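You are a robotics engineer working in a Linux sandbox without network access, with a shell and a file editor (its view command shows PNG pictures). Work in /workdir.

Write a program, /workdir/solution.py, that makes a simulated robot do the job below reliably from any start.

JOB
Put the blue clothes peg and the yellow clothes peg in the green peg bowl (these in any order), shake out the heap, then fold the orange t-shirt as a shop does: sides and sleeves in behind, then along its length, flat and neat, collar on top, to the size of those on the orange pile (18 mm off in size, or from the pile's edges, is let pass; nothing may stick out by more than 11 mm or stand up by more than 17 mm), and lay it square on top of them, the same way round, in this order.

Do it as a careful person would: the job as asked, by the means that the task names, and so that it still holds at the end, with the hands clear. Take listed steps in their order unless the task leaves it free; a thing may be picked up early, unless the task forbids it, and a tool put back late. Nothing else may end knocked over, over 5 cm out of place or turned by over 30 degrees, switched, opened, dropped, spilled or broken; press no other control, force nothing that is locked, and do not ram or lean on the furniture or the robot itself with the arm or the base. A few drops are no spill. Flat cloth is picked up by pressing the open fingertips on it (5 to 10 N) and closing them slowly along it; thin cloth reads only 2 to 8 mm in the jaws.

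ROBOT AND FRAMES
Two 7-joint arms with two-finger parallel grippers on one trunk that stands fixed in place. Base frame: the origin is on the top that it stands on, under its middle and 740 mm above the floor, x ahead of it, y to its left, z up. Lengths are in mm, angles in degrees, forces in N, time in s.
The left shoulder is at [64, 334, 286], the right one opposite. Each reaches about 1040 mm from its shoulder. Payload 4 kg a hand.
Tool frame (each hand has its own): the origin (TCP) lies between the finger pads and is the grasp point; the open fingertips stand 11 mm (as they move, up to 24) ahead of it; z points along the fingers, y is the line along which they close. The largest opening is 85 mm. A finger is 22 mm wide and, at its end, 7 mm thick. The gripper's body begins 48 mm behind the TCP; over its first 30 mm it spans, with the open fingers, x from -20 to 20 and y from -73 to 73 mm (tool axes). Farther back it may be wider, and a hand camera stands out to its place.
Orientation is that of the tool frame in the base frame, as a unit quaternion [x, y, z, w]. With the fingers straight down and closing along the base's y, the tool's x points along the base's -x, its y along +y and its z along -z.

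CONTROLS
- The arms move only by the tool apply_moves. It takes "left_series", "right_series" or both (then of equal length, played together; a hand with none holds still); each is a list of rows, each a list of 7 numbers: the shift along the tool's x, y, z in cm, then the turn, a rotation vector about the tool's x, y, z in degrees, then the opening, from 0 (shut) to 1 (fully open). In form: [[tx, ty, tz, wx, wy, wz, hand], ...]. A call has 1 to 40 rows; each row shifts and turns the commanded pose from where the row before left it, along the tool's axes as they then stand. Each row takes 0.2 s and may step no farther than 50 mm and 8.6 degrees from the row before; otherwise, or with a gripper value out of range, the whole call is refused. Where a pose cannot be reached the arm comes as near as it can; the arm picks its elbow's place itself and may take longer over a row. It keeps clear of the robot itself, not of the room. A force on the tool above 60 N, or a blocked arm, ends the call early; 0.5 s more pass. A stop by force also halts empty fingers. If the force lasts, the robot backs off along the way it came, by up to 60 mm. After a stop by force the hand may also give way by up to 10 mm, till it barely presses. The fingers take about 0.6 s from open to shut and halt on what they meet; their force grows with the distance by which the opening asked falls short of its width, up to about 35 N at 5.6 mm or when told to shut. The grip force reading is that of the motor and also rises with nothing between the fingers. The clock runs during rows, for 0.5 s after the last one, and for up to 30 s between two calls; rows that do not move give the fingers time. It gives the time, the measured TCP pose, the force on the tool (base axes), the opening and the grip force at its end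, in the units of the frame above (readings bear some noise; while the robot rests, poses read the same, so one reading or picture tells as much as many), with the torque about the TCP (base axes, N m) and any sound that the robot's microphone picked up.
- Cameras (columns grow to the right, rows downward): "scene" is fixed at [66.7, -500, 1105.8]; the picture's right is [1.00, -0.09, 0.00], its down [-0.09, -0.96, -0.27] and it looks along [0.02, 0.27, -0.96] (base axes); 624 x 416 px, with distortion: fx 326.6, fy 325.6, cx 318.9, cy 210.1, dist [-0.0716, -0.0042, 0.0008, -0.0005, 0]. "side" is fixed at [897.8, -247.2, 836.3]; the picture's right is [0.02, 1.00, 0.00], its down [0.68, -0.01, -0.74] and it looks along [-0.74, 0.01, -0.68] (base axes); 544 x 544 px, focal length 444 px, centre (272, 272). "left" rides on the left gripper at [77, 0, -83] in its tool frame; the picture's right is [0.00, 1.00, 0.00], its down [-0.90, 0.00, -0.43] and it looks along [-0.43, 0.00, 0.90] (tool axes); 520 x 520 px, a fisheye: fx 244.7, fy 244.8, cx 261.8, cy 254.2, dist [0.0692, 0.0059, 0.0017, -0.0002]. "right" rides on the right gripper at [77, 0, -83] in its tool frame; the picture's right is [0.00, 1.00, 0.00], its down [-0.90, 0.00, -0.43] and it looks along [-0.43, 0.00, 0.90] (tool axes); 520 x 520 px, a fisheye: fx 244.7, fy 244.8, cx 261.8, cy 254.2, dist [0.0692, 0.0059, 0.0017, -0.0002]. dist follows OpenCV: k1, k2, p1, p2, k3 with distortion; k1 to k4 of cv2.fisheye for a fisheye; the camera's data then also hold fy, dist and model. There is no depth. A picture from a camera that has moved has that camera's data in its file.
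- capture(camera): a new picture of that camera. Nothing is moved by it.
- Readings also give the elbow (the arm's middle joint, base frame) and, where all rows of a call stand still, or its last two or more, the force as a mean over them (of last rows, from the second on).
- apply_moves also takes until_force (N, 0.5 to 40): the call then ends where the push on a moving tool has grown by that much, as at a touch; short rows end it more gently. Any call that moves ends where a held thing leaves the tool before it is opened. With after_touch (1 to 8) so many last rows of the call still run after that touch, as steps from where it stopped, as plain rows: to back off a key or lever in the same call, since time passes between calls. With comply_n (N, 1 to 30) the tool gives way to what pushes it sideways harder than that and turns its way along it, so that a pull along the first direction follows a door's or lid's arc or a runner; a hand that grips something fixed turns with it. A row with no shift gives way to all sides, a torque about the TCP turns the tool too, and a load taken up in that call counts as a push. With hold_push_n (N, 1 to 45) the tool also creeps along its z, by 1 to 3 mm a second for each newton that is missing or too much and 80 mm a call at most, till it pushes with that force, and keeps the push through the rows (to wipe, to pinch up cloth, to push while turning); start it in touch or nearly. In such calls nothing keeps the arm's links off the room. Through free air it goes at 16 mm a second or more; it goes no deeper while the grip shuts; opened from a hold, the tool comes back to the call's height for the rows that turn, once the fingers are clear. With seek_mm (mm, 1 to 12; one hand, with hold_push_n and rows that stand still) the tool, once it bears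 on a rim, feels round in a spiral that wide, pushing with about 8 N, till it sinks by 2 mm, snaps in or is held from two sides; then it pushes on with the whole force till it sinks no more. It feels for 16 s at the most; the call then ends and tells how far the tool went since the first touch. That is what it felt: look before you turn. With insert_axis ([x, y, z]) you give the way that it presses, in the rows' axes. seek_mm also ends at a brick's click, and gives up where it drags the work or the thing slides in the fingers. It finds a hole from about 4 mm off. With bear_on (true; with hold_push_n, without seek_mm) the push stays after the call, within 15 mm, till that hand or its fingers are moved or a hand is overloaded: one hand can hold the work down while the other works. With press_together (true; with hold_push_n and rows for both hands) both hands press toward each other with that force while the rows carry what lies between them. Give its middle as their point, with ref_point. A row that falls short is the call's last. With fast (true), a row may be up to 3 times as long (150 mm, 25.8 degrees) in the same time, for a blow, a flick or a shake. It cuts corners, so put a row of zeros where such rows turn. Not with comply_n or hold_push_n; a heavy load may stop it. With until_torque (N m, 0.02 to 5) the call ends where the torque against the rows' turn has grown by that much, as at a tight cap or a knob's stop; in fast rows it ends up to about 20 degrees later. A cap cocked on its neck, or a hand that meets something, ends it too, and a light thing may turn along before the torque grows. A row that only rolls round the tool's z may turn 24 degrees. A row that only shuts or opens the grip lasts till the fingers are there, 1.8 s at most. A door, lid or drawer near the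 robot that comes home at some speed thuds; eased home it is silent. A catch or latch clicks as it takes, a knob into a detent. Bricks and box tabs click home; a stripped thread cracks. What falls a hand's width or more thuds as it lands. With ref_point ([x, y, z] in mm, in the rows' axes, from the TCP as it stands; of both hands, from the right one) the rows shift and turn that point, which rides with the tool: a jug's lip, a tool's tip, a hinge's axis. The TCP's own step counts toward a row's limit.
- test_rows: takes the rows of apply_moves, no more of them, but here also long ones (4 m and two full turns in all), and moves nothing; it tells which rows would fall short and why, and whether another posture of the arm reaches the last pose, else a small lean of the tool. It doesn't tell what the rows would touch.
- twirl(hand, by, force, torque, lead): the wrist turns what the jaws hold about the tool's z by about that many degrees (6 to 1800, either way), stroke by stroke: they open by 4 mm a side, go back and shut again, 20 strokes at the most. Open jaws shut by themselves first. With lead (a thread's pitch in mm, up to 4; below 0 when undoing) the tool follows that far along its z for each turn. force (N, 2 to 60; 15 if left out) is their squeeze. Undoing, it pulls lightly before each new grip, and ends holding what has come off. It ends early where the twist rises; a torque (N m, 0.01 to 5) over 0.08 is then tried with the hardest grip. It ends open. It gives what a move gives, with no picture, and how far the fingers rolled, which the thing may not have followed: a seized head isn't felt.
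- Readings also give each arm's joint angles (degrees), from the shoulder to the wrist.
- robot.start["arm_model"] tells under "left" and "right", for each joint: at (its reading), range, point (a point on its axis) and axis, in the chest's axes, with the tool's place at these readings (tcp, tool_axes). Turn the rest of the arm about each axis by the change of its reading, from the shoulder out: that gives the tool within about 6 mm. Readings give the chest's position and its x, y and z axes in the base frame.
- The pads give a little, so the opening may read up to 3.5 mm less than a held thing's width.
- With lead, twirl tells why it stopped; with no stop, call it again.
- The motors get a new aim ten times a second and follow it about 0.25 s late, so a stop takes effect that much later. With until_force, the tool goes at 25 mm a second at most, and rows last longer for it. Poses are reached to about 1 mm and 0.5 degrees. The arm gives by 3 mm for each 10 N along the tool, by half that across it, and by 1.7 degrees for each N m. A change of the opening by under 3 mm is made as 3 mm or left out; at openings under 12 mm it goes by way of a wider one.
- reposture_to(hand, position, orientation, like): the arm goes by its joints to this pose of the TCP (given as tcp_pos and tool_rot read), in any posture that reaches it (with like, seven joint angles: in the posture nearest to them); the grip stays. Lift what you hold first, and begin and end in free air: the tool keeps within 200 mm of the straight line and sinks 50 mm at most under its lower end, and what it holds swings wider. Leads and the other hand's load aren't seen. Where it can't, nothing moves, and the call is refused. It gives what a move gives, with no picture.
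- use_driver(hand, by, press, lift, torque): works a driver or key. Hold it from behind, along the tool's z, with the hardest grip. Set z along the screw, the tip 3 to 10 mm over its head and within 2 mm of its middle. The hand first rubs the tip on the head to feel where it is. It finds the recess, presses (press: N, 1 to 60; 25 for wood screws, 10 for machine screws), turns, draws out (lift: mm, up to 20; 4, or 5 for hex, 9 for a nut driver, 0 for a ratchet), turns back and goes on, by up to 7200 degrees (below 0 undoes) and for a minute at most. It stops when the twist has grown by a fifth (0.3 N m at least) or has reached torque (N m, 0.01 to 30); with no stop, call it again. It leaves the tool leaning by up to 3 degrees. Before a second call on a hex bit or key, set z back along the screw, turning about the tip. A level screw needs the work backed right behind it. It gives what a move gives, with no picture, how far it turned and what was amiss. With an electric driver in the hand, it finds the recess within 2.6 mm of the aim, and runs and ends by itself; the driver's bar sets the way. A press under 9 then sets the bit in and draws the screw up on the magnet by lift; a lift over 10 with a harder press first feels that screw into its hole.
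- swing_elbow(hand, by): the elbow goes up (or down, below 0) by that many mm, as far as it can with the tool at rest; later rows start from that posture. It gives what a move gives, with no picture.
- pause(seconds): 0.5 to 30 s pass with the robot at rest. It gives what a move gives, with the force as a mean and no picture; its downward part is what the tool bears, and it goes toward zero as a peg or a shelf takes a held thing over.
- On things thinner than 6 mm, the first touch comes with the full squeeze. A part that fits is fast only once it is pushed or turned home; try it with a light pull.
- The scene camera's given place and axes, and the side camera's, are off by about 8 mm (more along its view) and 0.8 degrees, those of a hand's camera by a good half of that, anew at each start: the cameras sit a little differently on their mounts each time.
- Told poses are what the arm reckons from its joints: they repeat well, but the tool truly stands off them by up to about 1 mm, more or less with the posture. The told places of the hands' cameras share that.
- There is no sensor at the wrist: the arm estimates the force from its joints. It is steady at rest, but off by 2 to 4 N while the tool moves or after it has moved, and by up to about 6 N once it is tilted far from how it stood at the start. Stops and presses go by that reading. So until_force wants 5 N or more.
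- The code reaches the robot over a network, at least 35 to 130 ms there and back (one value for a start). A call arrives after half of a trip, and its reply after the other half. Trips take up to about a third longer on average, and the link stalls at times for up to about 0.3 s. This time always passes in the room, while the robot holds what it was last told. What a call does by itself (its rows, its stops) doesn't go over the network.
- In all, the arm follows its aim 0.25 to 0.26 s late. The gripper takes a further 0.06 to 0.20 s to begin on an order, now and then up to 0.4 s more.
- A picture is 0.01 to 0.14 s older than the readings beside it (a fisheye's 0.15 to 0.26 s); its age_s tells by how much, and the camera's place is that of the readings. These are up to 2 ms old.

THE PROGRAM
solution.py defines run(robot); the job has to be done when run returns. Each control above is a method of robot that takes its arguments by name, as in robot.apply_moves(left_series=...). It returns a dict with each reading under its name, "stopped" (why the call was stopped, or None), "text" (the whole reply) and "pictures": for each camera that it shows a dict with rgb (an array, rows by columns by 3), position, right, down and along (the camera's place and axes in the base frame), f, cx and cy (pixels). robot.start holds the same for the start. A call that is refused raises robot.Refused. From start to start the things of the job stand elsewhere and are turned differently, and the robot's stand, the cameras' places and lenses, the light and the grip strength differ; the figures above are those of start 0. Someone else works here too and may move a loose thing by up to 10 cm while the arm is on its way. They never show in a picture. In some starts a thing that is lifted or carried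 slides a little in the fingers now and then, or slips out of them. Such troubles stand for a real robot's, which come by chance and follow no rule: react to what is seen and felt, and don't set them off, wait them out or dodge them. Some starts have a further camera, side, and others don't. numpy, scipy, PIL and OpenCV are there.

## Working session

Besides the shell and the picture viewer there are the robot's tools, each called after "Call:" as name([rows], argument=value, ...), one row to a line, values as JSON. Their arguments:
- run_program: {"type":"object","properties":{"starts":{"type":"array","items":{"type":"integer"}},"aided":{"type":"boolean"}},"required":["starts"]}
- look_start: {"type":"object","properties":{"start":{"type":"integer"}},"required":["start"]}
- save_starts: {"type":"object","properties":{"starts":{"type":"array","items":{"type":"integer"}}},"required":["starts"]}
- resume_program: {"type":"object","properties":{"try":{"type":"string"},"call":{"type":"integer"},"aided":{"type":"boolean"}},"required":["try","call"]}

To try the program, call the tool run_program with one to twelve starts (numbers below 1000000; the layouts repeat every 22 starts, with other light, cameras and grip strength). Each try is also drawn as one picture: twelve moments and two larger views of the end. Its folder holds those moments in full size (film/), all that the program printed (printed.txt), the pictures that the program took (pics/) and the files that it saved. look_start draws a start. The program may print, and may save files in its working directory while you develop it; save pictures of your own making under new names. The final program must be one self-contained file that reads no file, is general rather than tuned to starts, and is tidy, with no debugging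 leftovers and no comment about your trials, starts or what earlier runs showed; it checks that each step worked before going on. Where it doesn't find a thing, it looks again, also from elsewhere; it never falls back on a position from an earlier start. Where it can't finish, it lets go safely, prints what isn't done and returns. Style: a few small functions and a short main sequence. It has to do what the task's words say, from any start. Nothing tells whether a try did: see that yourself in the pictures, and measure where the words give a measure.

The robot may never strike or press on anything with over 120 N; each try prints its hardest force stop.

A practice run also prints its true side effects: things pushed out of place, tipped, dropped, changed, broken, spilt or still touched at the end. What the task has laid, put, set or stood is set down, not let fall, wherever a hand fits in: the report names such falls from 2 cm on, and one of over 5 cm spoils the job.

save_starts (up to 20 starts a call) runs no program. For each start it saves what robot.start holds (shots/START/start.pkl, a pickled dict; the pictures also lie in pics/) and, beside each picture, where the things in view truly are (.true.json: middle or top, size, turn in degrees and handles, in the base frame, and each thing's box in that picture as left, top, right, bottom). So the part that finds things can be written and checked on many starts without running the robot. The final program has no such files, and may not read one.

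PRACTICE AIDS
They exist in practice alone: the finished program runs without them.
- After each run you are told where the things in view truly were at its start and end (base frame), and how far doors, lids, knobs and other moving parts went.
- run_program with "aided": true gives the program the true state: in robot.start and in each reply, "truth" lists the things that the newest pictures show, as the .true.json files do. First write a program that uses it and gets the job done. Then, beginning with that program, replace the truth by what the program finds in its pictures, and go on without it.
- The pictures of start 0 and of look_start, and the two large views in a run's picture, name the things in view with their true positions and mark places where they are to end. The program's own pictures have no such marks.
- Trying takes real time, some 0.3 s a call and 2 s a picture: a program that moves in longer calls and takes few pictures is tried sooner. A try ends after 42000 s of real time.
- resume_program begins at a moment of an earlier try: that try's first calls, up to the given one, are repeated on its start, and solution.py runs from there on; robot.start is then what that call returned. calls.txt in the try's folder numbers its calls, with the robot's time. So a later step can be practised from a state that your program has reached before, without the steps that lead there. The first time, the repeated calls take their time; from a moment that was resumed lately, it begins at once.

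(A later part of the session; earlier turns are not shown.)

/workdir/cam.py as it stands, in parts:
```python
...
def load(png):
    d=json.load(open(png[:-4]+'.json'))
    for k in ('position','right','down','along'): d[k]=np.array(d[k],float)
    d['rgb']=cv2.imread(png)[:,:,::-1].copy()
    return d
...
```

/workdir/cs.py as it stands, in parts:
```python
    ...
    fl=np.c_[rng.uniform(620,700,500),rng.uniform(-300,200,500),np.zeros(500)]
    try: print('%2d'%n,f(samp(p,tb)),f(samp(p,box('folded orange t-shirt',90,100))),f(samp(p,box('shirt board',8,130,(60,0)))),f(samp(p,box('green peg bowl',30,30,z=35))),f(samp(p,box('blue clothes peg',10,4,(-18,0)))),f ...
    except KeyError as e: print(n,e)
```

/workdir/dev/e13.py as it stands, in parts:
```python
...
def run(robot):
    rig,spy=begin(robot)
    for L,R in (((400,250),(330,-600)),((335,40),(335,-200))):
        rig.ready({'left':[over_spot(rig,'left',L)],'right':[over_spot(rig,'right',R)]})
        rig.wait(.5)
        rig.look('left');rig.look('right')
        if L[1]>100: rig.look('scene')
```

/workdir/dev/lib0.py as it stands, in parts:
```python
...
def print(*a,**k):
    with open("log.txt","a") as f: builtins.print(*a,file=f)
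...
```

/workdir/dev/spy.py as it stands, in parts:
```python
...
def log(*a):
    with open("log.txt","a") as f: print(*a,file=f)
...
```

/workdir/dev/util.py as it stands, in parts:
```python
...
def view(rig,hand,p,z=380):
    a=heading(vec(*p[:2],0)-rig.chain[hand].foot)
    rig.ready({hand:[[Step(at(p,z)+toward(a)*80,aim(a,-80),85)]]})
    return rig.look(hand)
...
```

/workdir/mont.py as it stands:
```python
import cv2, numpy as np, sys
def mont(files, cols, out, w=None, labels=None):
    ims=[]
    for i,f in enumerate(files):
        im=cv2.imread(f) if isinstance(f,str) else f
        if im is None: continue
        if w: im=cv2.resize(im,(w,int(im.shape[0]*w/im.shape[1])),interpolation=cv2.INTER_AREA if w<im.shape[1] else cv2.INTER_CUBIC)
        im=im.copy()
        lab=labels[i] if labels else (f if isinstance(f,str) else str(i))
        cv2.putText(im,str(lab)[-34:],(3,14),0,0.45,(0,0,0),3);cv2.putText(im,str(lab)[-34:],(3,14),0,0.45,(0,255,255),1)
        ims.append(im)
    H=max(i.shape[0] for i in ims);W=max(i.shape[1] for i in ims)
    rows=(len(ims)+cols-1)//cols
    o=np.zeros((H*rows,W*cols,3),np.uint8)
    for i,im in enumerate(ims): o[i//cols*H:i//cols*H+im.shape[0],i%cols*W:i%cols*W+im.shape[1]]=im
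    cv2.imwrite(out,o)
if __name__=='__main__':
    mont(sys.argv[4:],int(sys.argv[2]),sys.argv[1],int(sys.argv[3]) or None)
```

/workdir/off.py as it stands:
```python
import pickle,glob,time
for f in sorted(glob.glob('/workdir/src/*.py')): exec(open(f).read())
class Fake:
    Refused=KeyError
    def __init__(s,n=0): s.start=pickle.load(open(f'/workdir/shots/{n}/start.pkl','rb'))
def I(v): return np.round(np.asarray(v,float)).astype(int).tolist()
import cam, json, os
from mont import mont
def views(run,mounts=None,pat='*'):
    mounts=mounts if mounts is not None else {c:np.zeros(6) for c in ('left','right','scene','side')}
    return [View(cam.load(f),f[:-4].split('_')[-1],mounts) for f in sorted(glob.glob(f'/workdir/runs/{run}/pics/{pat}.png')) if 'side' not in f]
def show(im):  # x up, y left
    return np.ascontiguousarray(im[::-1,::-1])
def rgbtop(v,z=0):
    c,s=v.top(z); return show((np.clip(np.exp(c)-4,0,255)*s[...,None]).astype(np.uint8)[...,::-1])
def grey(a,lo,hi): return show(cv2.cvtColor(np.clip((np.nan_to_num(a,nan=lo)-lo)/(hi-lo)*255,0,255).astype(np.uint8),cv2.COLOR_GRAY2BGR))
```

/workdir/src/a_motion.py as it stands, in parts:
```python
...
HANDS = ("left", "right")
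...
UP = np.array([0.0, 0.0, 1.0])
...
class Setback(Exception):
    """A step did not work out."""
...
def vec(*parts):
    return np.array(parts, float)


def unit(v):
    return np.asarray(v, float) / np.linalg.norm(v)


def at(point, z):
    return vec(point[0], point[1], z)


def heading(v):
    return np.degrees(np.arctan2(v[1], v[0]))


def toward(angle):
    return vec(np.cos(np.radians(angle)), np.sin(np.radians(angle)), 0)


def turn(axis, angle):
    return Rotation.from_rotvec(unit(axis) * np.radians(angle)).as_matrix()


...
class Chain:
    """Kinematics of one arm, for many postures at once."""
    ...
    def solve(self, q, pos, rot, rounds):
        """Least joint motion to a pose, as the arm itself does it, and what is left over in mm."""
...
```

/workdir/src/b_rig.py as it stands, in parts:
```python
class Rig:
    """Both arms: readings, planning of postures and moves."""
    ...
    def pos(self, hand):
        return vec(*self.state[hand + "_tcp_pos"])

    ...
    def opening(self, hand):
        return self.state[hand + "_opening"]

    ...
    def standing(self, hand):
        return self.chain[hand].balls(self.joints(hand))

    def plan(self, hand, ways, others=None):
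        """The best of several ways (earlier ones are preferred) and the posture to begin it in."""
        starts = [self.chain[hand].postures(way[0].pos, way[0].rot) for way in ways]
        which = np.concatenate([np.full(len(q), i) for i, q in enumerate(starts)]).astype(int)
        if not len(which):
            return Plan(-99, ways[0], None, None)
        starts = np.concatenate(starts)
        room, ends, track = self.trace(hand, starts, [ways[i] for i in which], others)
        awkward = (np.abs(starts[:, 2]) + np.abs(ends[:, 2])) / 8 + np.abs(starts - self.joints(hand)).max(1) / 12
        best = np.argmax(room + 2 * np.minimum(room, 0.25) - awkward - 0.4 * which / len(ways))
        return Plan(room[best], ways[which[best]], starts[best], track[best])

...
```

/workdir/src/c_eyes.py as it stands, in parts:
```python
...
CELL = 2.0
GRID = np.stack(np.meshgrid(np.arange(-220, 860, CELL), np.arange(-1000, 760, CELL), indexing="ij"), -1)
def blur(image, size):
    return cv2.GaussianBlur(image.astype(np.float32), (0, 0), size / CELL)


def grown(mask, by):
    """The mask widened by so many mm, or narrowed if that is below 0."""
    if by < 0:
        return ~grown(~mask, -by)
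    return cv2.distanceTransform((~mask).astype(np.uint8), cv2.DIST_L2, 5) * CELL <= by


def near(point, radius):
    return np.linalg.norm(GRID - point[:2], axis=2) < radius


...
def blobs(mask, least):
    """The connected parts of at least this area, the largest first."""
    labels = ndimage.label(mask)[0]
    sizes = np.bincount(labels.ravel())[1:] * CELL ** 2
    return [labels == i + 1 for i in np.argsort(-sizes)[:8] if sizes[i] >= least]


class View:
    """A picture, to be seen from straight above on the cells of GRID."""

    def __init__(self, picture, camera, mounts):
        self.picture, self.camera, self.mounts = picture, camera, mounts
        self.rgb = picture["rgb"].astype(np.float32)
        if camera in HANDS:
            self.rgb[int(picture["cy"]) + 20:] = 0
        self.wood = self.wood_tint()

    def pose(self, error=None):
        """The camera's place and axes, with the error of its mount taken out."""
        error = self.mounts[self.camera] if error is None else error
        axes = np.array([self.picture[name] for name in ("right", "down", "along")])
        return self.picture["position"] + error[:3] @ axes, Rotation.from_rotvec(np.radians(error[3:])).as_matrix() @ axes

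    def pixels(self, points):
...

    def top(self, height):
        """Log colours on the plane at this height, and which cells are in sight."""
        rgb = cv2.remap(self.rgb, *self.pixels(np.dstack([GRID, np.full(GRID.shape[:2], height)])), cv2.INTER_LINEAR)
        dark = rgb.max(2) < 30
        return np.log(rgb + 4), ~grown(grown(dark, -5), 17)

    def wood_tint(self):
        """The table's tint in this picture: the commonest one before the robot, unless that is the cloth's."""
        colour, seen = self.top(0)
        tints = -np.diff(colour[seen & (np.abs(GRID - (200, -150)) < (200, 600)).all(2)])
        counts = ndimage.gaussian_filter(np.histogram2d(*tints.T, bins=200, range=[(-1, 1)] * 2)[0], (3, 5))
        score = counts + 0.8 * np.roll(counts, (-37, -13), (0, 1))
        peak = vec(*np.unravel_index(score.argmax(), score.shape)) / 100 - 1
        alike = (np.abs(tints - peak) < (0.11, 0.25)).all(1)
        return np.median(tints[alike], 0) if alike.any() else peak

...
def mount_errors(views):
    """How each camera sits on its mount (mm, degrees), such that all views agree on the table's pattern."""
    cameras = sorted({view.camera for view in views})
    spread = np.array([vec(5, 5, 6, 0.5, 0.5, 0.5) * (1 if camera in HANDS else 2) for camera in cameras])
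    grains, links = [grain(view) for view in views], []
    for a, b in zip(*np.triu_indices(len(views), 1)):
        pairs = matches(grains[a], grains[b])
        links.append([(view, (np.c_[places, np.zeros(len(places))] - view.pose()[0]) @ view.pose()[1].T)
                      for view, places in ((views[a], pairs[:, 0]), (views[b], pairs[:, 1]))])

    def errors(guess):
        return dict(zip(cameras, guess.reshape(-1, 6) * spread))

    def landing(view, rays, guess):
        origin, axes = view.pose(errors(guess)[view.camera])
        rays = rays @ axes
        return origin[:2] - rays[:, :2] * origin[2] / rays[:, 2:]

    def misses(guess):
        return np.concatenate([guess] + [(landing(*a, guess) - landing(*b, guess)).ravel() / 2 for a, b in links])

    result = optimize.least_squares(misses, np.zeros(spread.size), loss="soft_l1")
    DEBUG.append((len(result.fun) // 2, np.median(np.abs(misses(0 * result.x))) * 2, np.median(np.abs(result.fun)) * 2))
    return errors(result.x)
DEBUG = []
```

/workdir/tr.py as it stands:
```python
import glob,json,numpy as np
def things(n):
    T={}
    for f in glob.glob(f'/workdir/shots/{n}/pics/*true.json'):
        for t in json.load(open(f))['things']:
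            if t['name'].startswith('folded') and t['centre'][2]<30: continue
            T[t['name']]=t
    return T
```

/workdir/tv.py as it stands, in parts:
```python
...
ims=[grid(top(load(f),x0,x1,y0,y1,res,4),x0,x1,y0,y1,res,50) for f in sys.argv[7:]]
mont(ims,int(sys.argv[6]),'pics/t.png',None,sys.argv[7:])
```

```bash
cd /workdir; python3 - <<'E'
s=open('src/c_eyes.py').read()
s=s.replace('''    def __init__(self, picture, camera, mounts):
        self.picture, self.camera, self.mounts = picture, camera, mounts
''','''    def __init__(self, picture, camera, mounts, body):
        self.picture, self.camera, self.mounts, self.body = picture, camera, mounts, body
''')
a=s.index('    def top(self, height):'); b=s.index('    def wood_tint')
s=s[:a]+'''    def hidden(self, points):
        """Which points lie behind the robot's own body."""
        rays, balls = points - self.picture["position"], self.body[:, :3] - self.picture["position"]
        along = rays @ balls.T / np.linalg.norm(rays, axis=2, keepdims=True)
        return (along > np.sqrt(np.maximum((balls ** 2).sum(1) - self.body[:, 3] ** 2, 0))).any(2)

    def top(self, height):
        """Log colours on the plane at this height, and which cells are in sight."""
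        points = np.dstack([GRID, np.full(GRID.shape[:2], height)])
        rgb = cv2.remap(self.rgb, *self.pixels(points), cv2.INTER_LINEAR)
        hidden = self.hidden(points[2::4, 2::4]).repeat(4, 0).repeat(4, 1)
        return np.log(rgb + 4), ~hidden & ~grown(grown(rgb.max(2) < 30, -5), 17)

'''+s[b:]
s=s.replace('''    DEBUG.append((len(result.fun) // 2, np.median(np.abs(misses(0 * result.x))) * 2, np.median(np.abs(result.fun)) * 2))
    return errors(result.x)
DEBUG = []
''','''    return errors(result.x)
''').replace('''    result = optimize.least_squares(misses, np.zeros(spread.size), loss="soft_l1")
    return errors(result.x)''','''    return errors(optimize.least_squares(misses, np.zeros(spread.size), loss="soft_l1").x)''')
open('src/c_eyes.py','w').write(s)
s=open('src/b_rig.py').read()
s=s.replace('''    def plan(self, hand''','''    def body(self, camera):
        """Balls (x, y, z, radius) that cover what this camera may see of the robot."""
        balls = [vec(0, 0, 50, 85)]
        for hand in HANDS:
            balls += [vec(*self.chain[hand].foot[:2], z, 58) for z in range(20, 320, 55)]
            if hand != camera:
                balls += [*np.c_[self.standing(hand)[0], 1.6 * Chain.RADII], vec(*self.pos(hand), 35 + self.opening(hand) / 2)]
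        return np.array(balls)

    def plan(self, hand''')
open('src/b_rig.py','w').write(s)
s=open('off.py').read()
a=s.index('def views'); b=s.index('def show')
s=s[:a]+'''def views(run,mounts=None,sel=slice(None),side=False):
    d=f'/workdir/runs/{run}'; n=int(run.split('start')[1])
    if mounts is None:
        mounts={c:np.zeros(6) for c in ('left','right','scene','side')}
        if os.path.exists(d+'/mounts.json'): mounts.update({k:np.array(v) for k,v in json.load(open(d+'/mounts.json')).items()})
    rig=Rig(Fake(n%22)); caps=[json.loads(l) for l in open(d+'/caps.jsonl')]
    F=sorted(glob.glob(d+'/pics/*.png')); k=len(F)-len(caps); out=[]
    for i,f in list(enumerate(F))[sel]:
        c=f[:-4].split('_')[-1]
        if c=='side' and not side: continue
        if i>=k: rig.state=caps[i-k]
        v=View(cam.load(f),c,mounts,rig.body(c)); v.file=f; v.state=rig.state; out.append(v)
    return out
def px(p): return (int(round(GRID.shape[1]-1-(p[1]-GRID[0,0,1])/CELL)),int(round(GRID.shape[0]-1-(p[0]-GRID[0,0,0])/CELL)))
def poly(im,P,col=(0,255,0),closed=True): cv2.polylines(im,[np.array([px(p) for p in P])],closed,col,1,cv2.LINE_AA)
def edge(im,m,col=(255,255,0)): im[show(m&~ndimage.binary_erosion(m))]=col
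'''+s[b:]
open('off.py','w').write(s)
E
cat > src/d_find.py <<'E'


# ---------------------------------------------------------------- finding things

COLOURS = {
    "blue": lambda red, yellow: yellow - 0.3 * red < -0.3,
    "yellow": lambda red, yellow: (yellow + 0.7 * red > 0.1) & (red < -0.04) & (red > -0.45),
    "green": lambda red, yellow: red + 0.15 * yellow < -0.38,
    "tan": lambda red, yellow: (np.abs(red) < 0.045) & (yellow > -0.03) & (yellow < 0.2),
}


class Box(namedtuple("Box", "middle axis size")):
    """A rectangle: its middle, the heading of its first side and the lengths of its sides."""

    def point(self, along, across):
        return self.middle + along * toward(self.axis) + across * toward(self.axis + 90)

    def local(self, points):
        return (points[..., :2] - self.middle[:2]) @ turn(UP, self.axis)[:2, :2]

    def holds(self, points, margin=0.0):
        return (np.abs(self.local(points)) < self.size / 2 + margin).all(-1)


def boxed(mask, axis=0.0, height=0.0):
    """The least rectangle round a mask, with the first side nearest to this heading."""
    middle, size, angle = cv2.minAreaRect(GRID[mask].astype(np.float32))
    quarters = round((axis - angle) / 90)
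    return Box(at(middle, height), angle + 90 * quarters, np.roll(size, quarters) + CELL)


def agreed(sightings):
    """Of pairs (mask, in sight): the cells that are in the mask wherever they are in sight."""
    masks, seen = np.array(sightings).swapaxes(0, 1)
    return masks.any(0) & ~(seen & ~masks).any(0)


def coloured(views, name, height):
    tints = [view.tints(height)[:2] for view in views]
    return agreed([(COLOURS[name](blur(red, 1.5), blur(yellow, 1.5)), np.isfinite(blur(red, 1.5))) for red, yellow in tints])


def fabric(view, height):
    """Where this view shows orange cloth with its print, what is in sight, and the print alone."""
    red, yellow, colour = view.tints(height)
    orange, seen = blur(np.nan_to_num(red), 1.5) > 0.16, np.isfinite(red)
    share = blur(orange, 20)
    shade = blur(np.where(orange, np.nan_to_num(colour[..., 0]), 0), 20) / (share + 1e-6)
    white = (share > 0.2) & (colour[..., 2] > shade - 0.17) & (yellow < -0.1) & (np.abs(red - 0.03) < 0.09)
    whole = ndimage.binary_fill_holes(orange | grown(white, 3))
    return whole, seen, whole & grown(white, 6) & ~orange


def cloth(views, height):
    return agreed([fabric(view, height)[:2] for view in views])


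def find_table(views):
    parts = blobs(grown(grown(grown(coloured(views, "tan", 0), -4), 54), -50), 2e5)
    if not parts:
        raise Setback("the table is not in sight")
    return boxed(parts[0])


def crossing(origins, points):
    """The place nearest to the rays from these origins through these points."""
    across = [np.eye(3) - np.outer(unit(p - o), unit(p - o)) for o, p in zip(origins, points)]
    return np.linalg.solve(sum(across), sum(a @ o for a, o in zip(across, origins)))


def squared(mask, axis, height):
    """The rectangle that follows the middle parts of the four sides of a rounded mask."""
    box = boxed(mask, axis, height)
    rim = box.local(GRID[mask & grown(~mask, CELL)])
    lines = []
    for i, sign in ((0, 1), (0, -1), (1, 1), (1, -1)):
        side = rim[(sign * rim[:, i] > 0.25 * box.size[i]) & (np.abs(rim[:, 1 - i]) < 0.38 * box.size[1 - i])]
        lines.append(np.polyfit(side[:, 1 - i], side[:, i], 1))
    slopes, ends = np.array(lines).T
    ends = ends.reshape(2, 2)
    return Box(box.point(*ends.mean(1)), box.axis + np.degrees(slopes @ vec(-1, -1, 1, 1) / 4), ends @ vec(1, -1) + CELL)
E
cat > t1.py <<'E'
from off import *
from tr import things
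np.set_printoptions(precision=1,suppress=True,linewidth=200)
ims=[]
for n in (0,1,2,3,4,5,6,7,9,14,15,19):
    r=f'036_start{n}'; V=views(r); T=things(n)
    if not os.path.exists(f'runs/{r}/mounts.json'):
        e=mount_errors(V); V[0].mounts.update(e); json.dump({k:v.tolist() for k,v in e.items()},open(f'runs/{r}/mounts.json','w'))
    t=time.time(); tb=find_table(V)
    im=np.nanmedian([np.where(rgbtop(v).max(2,keepdims=True)>0,rgbtop(v),np.nan)[::1,::1] for v in V],0); im=np.nan_to_num(im).astype(np.uint8)
    im[show(coloured(V,'tan',0))]=(0,120,160)
    poly(im,[tb.point(*(tb.size/2*s)) for s in ((1,1),(1,-1),(-1,-1),(-1,1))])
    m=cloth(V,40)&tb.holds(GRID); edge(im,m)
    for c in ('blue','yellow','green'): edge(im,coloured([v for v in V if v.camera!='scene'],c,20 if c!='green' else 45),(255,0,255))
    ims.append(im)
    P=T['folded orange t-shirt']; pc=vec(*P['centre']); H=[v for v in V if v.camera!='scene']
    o=[];p=[]
    for v in H:
        w,s,pr=fabric(v,40)
        if s[near(pc,125)].all(): o.append(v.pose()[0]); p.append(at(GRID[pr&near(pc,125)].mean(0),40))
    x=crossing(o,p)
    b=squared(blobs(cloth(H,x[2]-10)&near(pc,200),100)[0],P['yaw']-90,x[2])
    print(n,tb,len(o),x-pc,b.middle-pc,'%.1f'%(b.axis-P['yaw']+90),b.size)
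mont(ims,3,'pics/t.png',640)
E
./py t1.py 2>&1 | grep -v -i "warn\|nanmed"
```

```text
  if s[near(pc,125)].all(): o.append(v.pose()[0]); p.append(at(GRID[pr&near(pc,125)].mean(0),40))
  ret = um.true_divide(
0 Box(middle=array([319., -21.,   0.]), axis=0.0, size=array([1080., 1560.])) 4 [38.1 -4.7  0.4] [-7.5 -3.2  0.4] -0.4 [216.8 208. ]
1 Box(middle=array([285.,   4.,   0.]), axis=0.0, size=array([1012., 1510.])) 4 [32.6 -1.1  0.8] [-0.4 -1.8  0.8] -1.1 [232.3 207.2]
Traceback (most recent call last):
  File "/workdir/t1.py", line 22, in <module>
    b=squared(blobs(cloth(H,x[2]-10)&near(pc,200),100)[0],P['yaw']-90,x[2])
              ~~~~~~~~~~~~~~~~~~~~~~~~~~~~~~~~~~~~~~~~^^^
IndexError: list index out of range
```

View /workdir/pics/t.png

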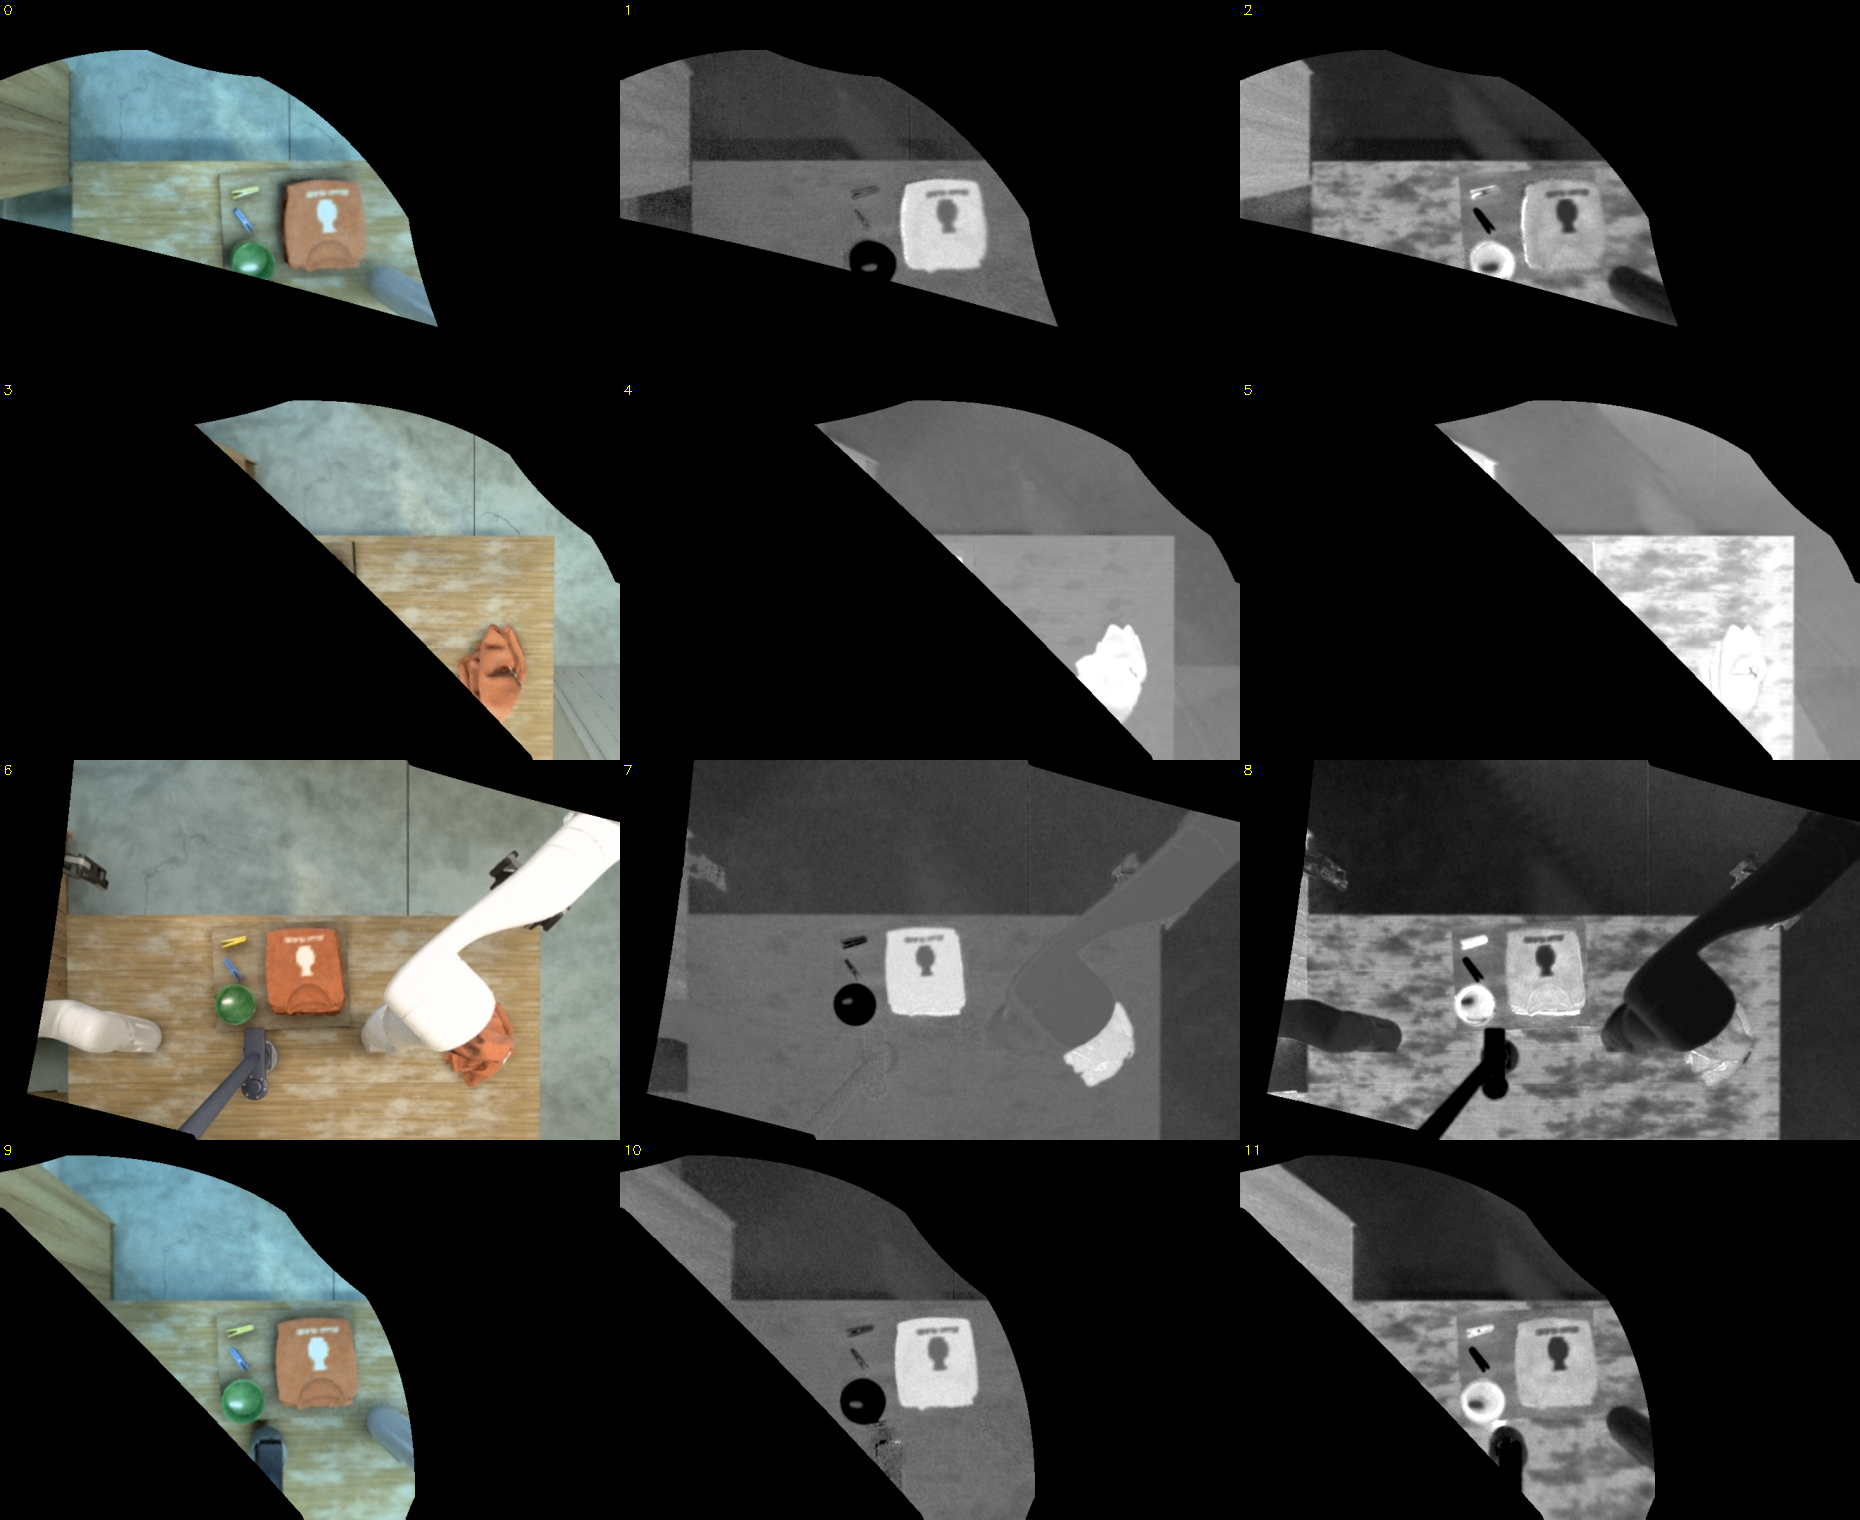

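```bash
cd /workdir; cat > t2.py <<'E'
from off import *
from tr import things
np.set_printoptions(precision=2,suppress=True,linewidth=200)
for n in (0,1,2,3,4,6,9,14,19):
    r=f'036_start{n}'; V=views(r,sel=slice(-2,None)); T=things(n)
    P=T['folded orange t-shirt']; pc=vec(*P['centre'])
    for v in V:
        red,yel,c=v.tints(50); m=near(pc+20*toward(P['yaw']-90),16); o=near(pc,90)&(red>.2)
        w=(np.abs(red)<.06)&(np.abs(GRID-(280,-100))<(120,550)).all(2)&~near(pc,280)
        L=c-np.r_[v.wood[0],0,-v.wood[1]]
        ys=near(vec(*T['yellow clothes peg']['centre']),40); r2,y2,_=v.tints(22); k=ys&(y2>np.nanpercentile(y2[ys],88))
        print(n,v.camera[0],'print',vec(np.nanmean(red[m]),np.nanmean(yel[m])),'B-R',vec(np.nanmean(L[m][:,2])-np.nanmean(L[o][:,0])),'table',np.nanpercentile(L[w][:,2],[50,95,99.5])-np.nanmean(L[o][:,0]),'yel',np.nanpercentile(yel[w],[1,10,99]),'shirt',np.nanpercentile(red[o],[5,50]),'peg',vec(r2[k].mean(),y2[k].mean()))
E
./py t2.py 2>&1 | grep -v -i "warn\|nanmed"
```

```text
0 l print [-0.  -0.2] B-R [0.48] table [-0.31 -0.04  0.03] yel [-0.13 -0.09  0.09] shirt [0.28 0.31] peg [-0.18  0.39]
0 r print [ 0.03 -0.15] B-R [0.41] table [-0.1   0.17  0.26] yel [-0.12 -0.09  0.08] shirt [0.28 0.31] peg [-0.22  0.55]
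1 l print [-0.05 -0.18] B-R [0.48] table [-0.36 -0.09 -0.  ] yel [-0.11 -0.08  0.09] shirt [0.28 0.32] peg [-0.21  0.55]
1 r print [-0.02 -0.17] B-R [0.42] table [-0.08  0.16  0.24] yel [-0.1  -0.08  0.09] shirt [0.28 0.31] peg [-0.38  1.07]
2 l print [-0.01 -0.21] B-R [0.63] table [-0.29  0.02  0.16] yel [-0.16 -0.11  0.1 ] shirt [0.28 0.32] peg [-0.24  0.62]
2 r print [-0.03 -0.17] B-R [0.6] table [-0.03  0.28  0.37] yel [-0.14 -0.1   0.11] shirt [0.28 0.31] peg [-0.41  1.23]
3 l print [ 0.05 -0.16] B-R [0.27] table [-0.31  0.    0.13] yel [-0.13 -0.09  0.09] shirt [0.28 0.32] peg [-0.23  0.54]
3 r print [ 0.01 -0.15] B-R [0.44] table [-0.05  0.27  0.37] yel [-0.11 -0.08  0.09] shirt [0.29 0.31] peg [-0.23  0.5 ]
4 l print [ 0.02 -0.15] B-R [0.53] table [-0.38 -0.02  0.22] yel [-0.11 -0.07  0.14] shirt [0.27 0.32] peg [-0.23  0.65]
4 r print [ 0.01 -0.13] B-R [0.5] table [-0.01  0.23  0.3 ] yel [-0.11 -0.08  0.09] shirt [0.28 0.32] peg [-0.34  0.99]
6 l print [-0.01 -0.21] B-R [0.67] table [-0.32 -0.02  0.1 ] yel [-0.15 -0.1   0.12] shirt [0.28 0.32] peg [-0.3   0.85]
6 r print [-0.02 -0.14] B-R [0.5] table [-0.03  0.22  0.3 ] yel [-0.13 -0.09  0.1 ] shirt [0.28 0.32] peg [-0.3   0.84]
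9 l print [ 0.03 -0.18] B-R [0.57] table [-0.29  0.03  0.13] yel [-0.11 -0.08  0.12] shirt [0.29 0.32] peg [-0.22  0.65]
9 r print [-0.   -0.14] B-R [0.57] table [-0.03  0.23  0.31] yel [-0.11 -0.08  0.09] shirt [0.29 0.32] peg [-0.44  1.27]
14 l print [-0.01 -0.17] B-R [0.4] table [-0.25 -0.03  0.04] yel [-0.1  -0.05  0.12] shirt [0.27 0.31] peg [-0.17  0.3 ]
14 r print [ 0.02 -0.17] B-R [0.29] table [-0.09  0.13  0.21] yel [-0.1  -0.06  0.1 ] shirt [0.27 0.3 ] peg [-0.21  0.46]
19 l print [ 0.04 -0.17] B-R [0.47] table [-0.47 -0.12 -0.03] yel [-0.18 -0.12  0.11] shirt [0.28 0.32] peg [-0.24  0.61]
19 r print [ 0.02 -0.14] B-R [0.47] table [-0.16  0.19  0.27] yel [-0.15 -0.1   0.1 ] shirt [0.29 0.32] peg [-0.27  0.68]
```

```bash
cd /workdir; python3 - <<'E'
s=open('src/d_find.py').read()
a=s.index('    orange, seen = blur'); b=s.index('def cloth(')
s=s[:a]+'''    orange, seen = blur(np.nan_to_num(red), 1.5) > 0.16, np.isfinite(blur(red, 1.5))
    gaps = ndimage.label(seen & ~orange)[0]
    holes = (np.bincount(gaps.ravel())[gaps] * CELL ** 2 < 12000) & grown(orange, 40)
    shade = blur(np.where(orange, np.nan_to_num(colour[..., 0]), 0), 20) / (blur(orange, 20) + 1e-6)
    return orange | holes, seen, holes & (colour[..., 2] + view.wood.sum() > shade + 0.1)


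'''+s[b:]
s=s.replace('"yellow": lambda red, yellow: (yellow + 0.7 * red > 0.1) & (red < -0.04) & (red > -0.45)','"yellow": lambda red, yellow: (yellow > 0.17) & (red < -0.08) & (red + 0.42 * yellow > -0.13)')
s=s.replace('"green": lambda red, yellow: red + 0.15 * yellow < -0.38','"green": lambda red, yellow: (red + 0.42 * yellow < -0.26) & (yellow > -0.08)')
s=s.replace('yellow - 0.3 * red < -0.3','yellow < -0.36')
open('src/d_find.py','w').write(s)
E
./py t1.py 2>&1 | grep -v -i "warn\|nanmed"
```

```text
0 Box(middle=array([319., -21.,   0.]), axis=0.0, size=array([1080., 1560.])) 4 [39.8 -4.5  3.6] [ 0.5 -2.   3.6] -0.6 [231.4 207.5]
1 Box(middle=array([285.,   4.,   0.]), axis=0.0, size=array([1012., 1510.])) 4 [39.6 -0.1  4.1] [ 0.2 -1.1  4.1] -1.1 [230.8 206.3]
2 Box(middle=array([286., -45.,   0.]), axis=0.0, size=array([1014., 1608.])) 2 [39.4 -1.4  4.4] [ 0.8 -0.4  4.4] -1.4 [230.7 206.1]
3 Box(middle=array([319., -44.,   0.]), axis=0.0, size=array([1080., 1606.])) 2 [39.9 -5.7  7.7] [2.  0.5 7.7] -1.1 [229.1 204.2]
4 Box(middle=array([290.,   4.,   0.]), axis=0.0, size=array([1022., 1510.])) 4 [37.4 -5.1  5.3] [-0.3 -0.6  5.3] -0.8 [230.6 205.3]
5 Box(middle=array([ 142., -124.,    0.]), axis=0.0, size=array([ 726., 1558.])) 2 [39.8 -5.1  8.7] [1.8 0.3 8.7] -0.6 [229.3 204.8]
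6 Box(middle=array([289., -19.,   0.]), axis=0.0, size=array([1020., 1556.])) 2 [40.3 -7.7  3. ] [ 0.7 -2.1  3. ] -1.4 [231.9 206.5]
7 Box(middle=array([319.,   5.,   0.]), axis=0.0, size=array([1080., 1508.])) 4 [37.6 -5.7  5.4] [-0.2 -1.3  5.4] -1.2 [230.2 204.7]
9 Box(middle=array([301.,   5.,   0.]), axis=0.0, size=array([1044., 1508.])) 3 [39.4  0.3  4.9] [ 0.6 -0.6  4.9] -1.1 [231.  206.3]
14 Box(middle=array([281., -19.,   0.]), axis=0.0, size=array([1004., 1556.])) 3 [38.6 -2.6  4.8] [ 0.7 -0.1  4.8] -1.0 [230.9 206.2]
15 Box(middle=array([114.5,  31.6,   0. ]), axis=-44.87125015258789, size=array([1501.1,  822.1])) 3 [29.5 24.4  4.9] [-0.2  1.7  4.9] -0.6 [230.8 206.8]
19 Box(middle=array([288., -46.,   0.]), axis=0.0, size=array([1018., 1610.])) 2 [39.2 -2.3  4.5] [ 0.7 -1.   4.5] -0.6 [231.7 206.5]
```

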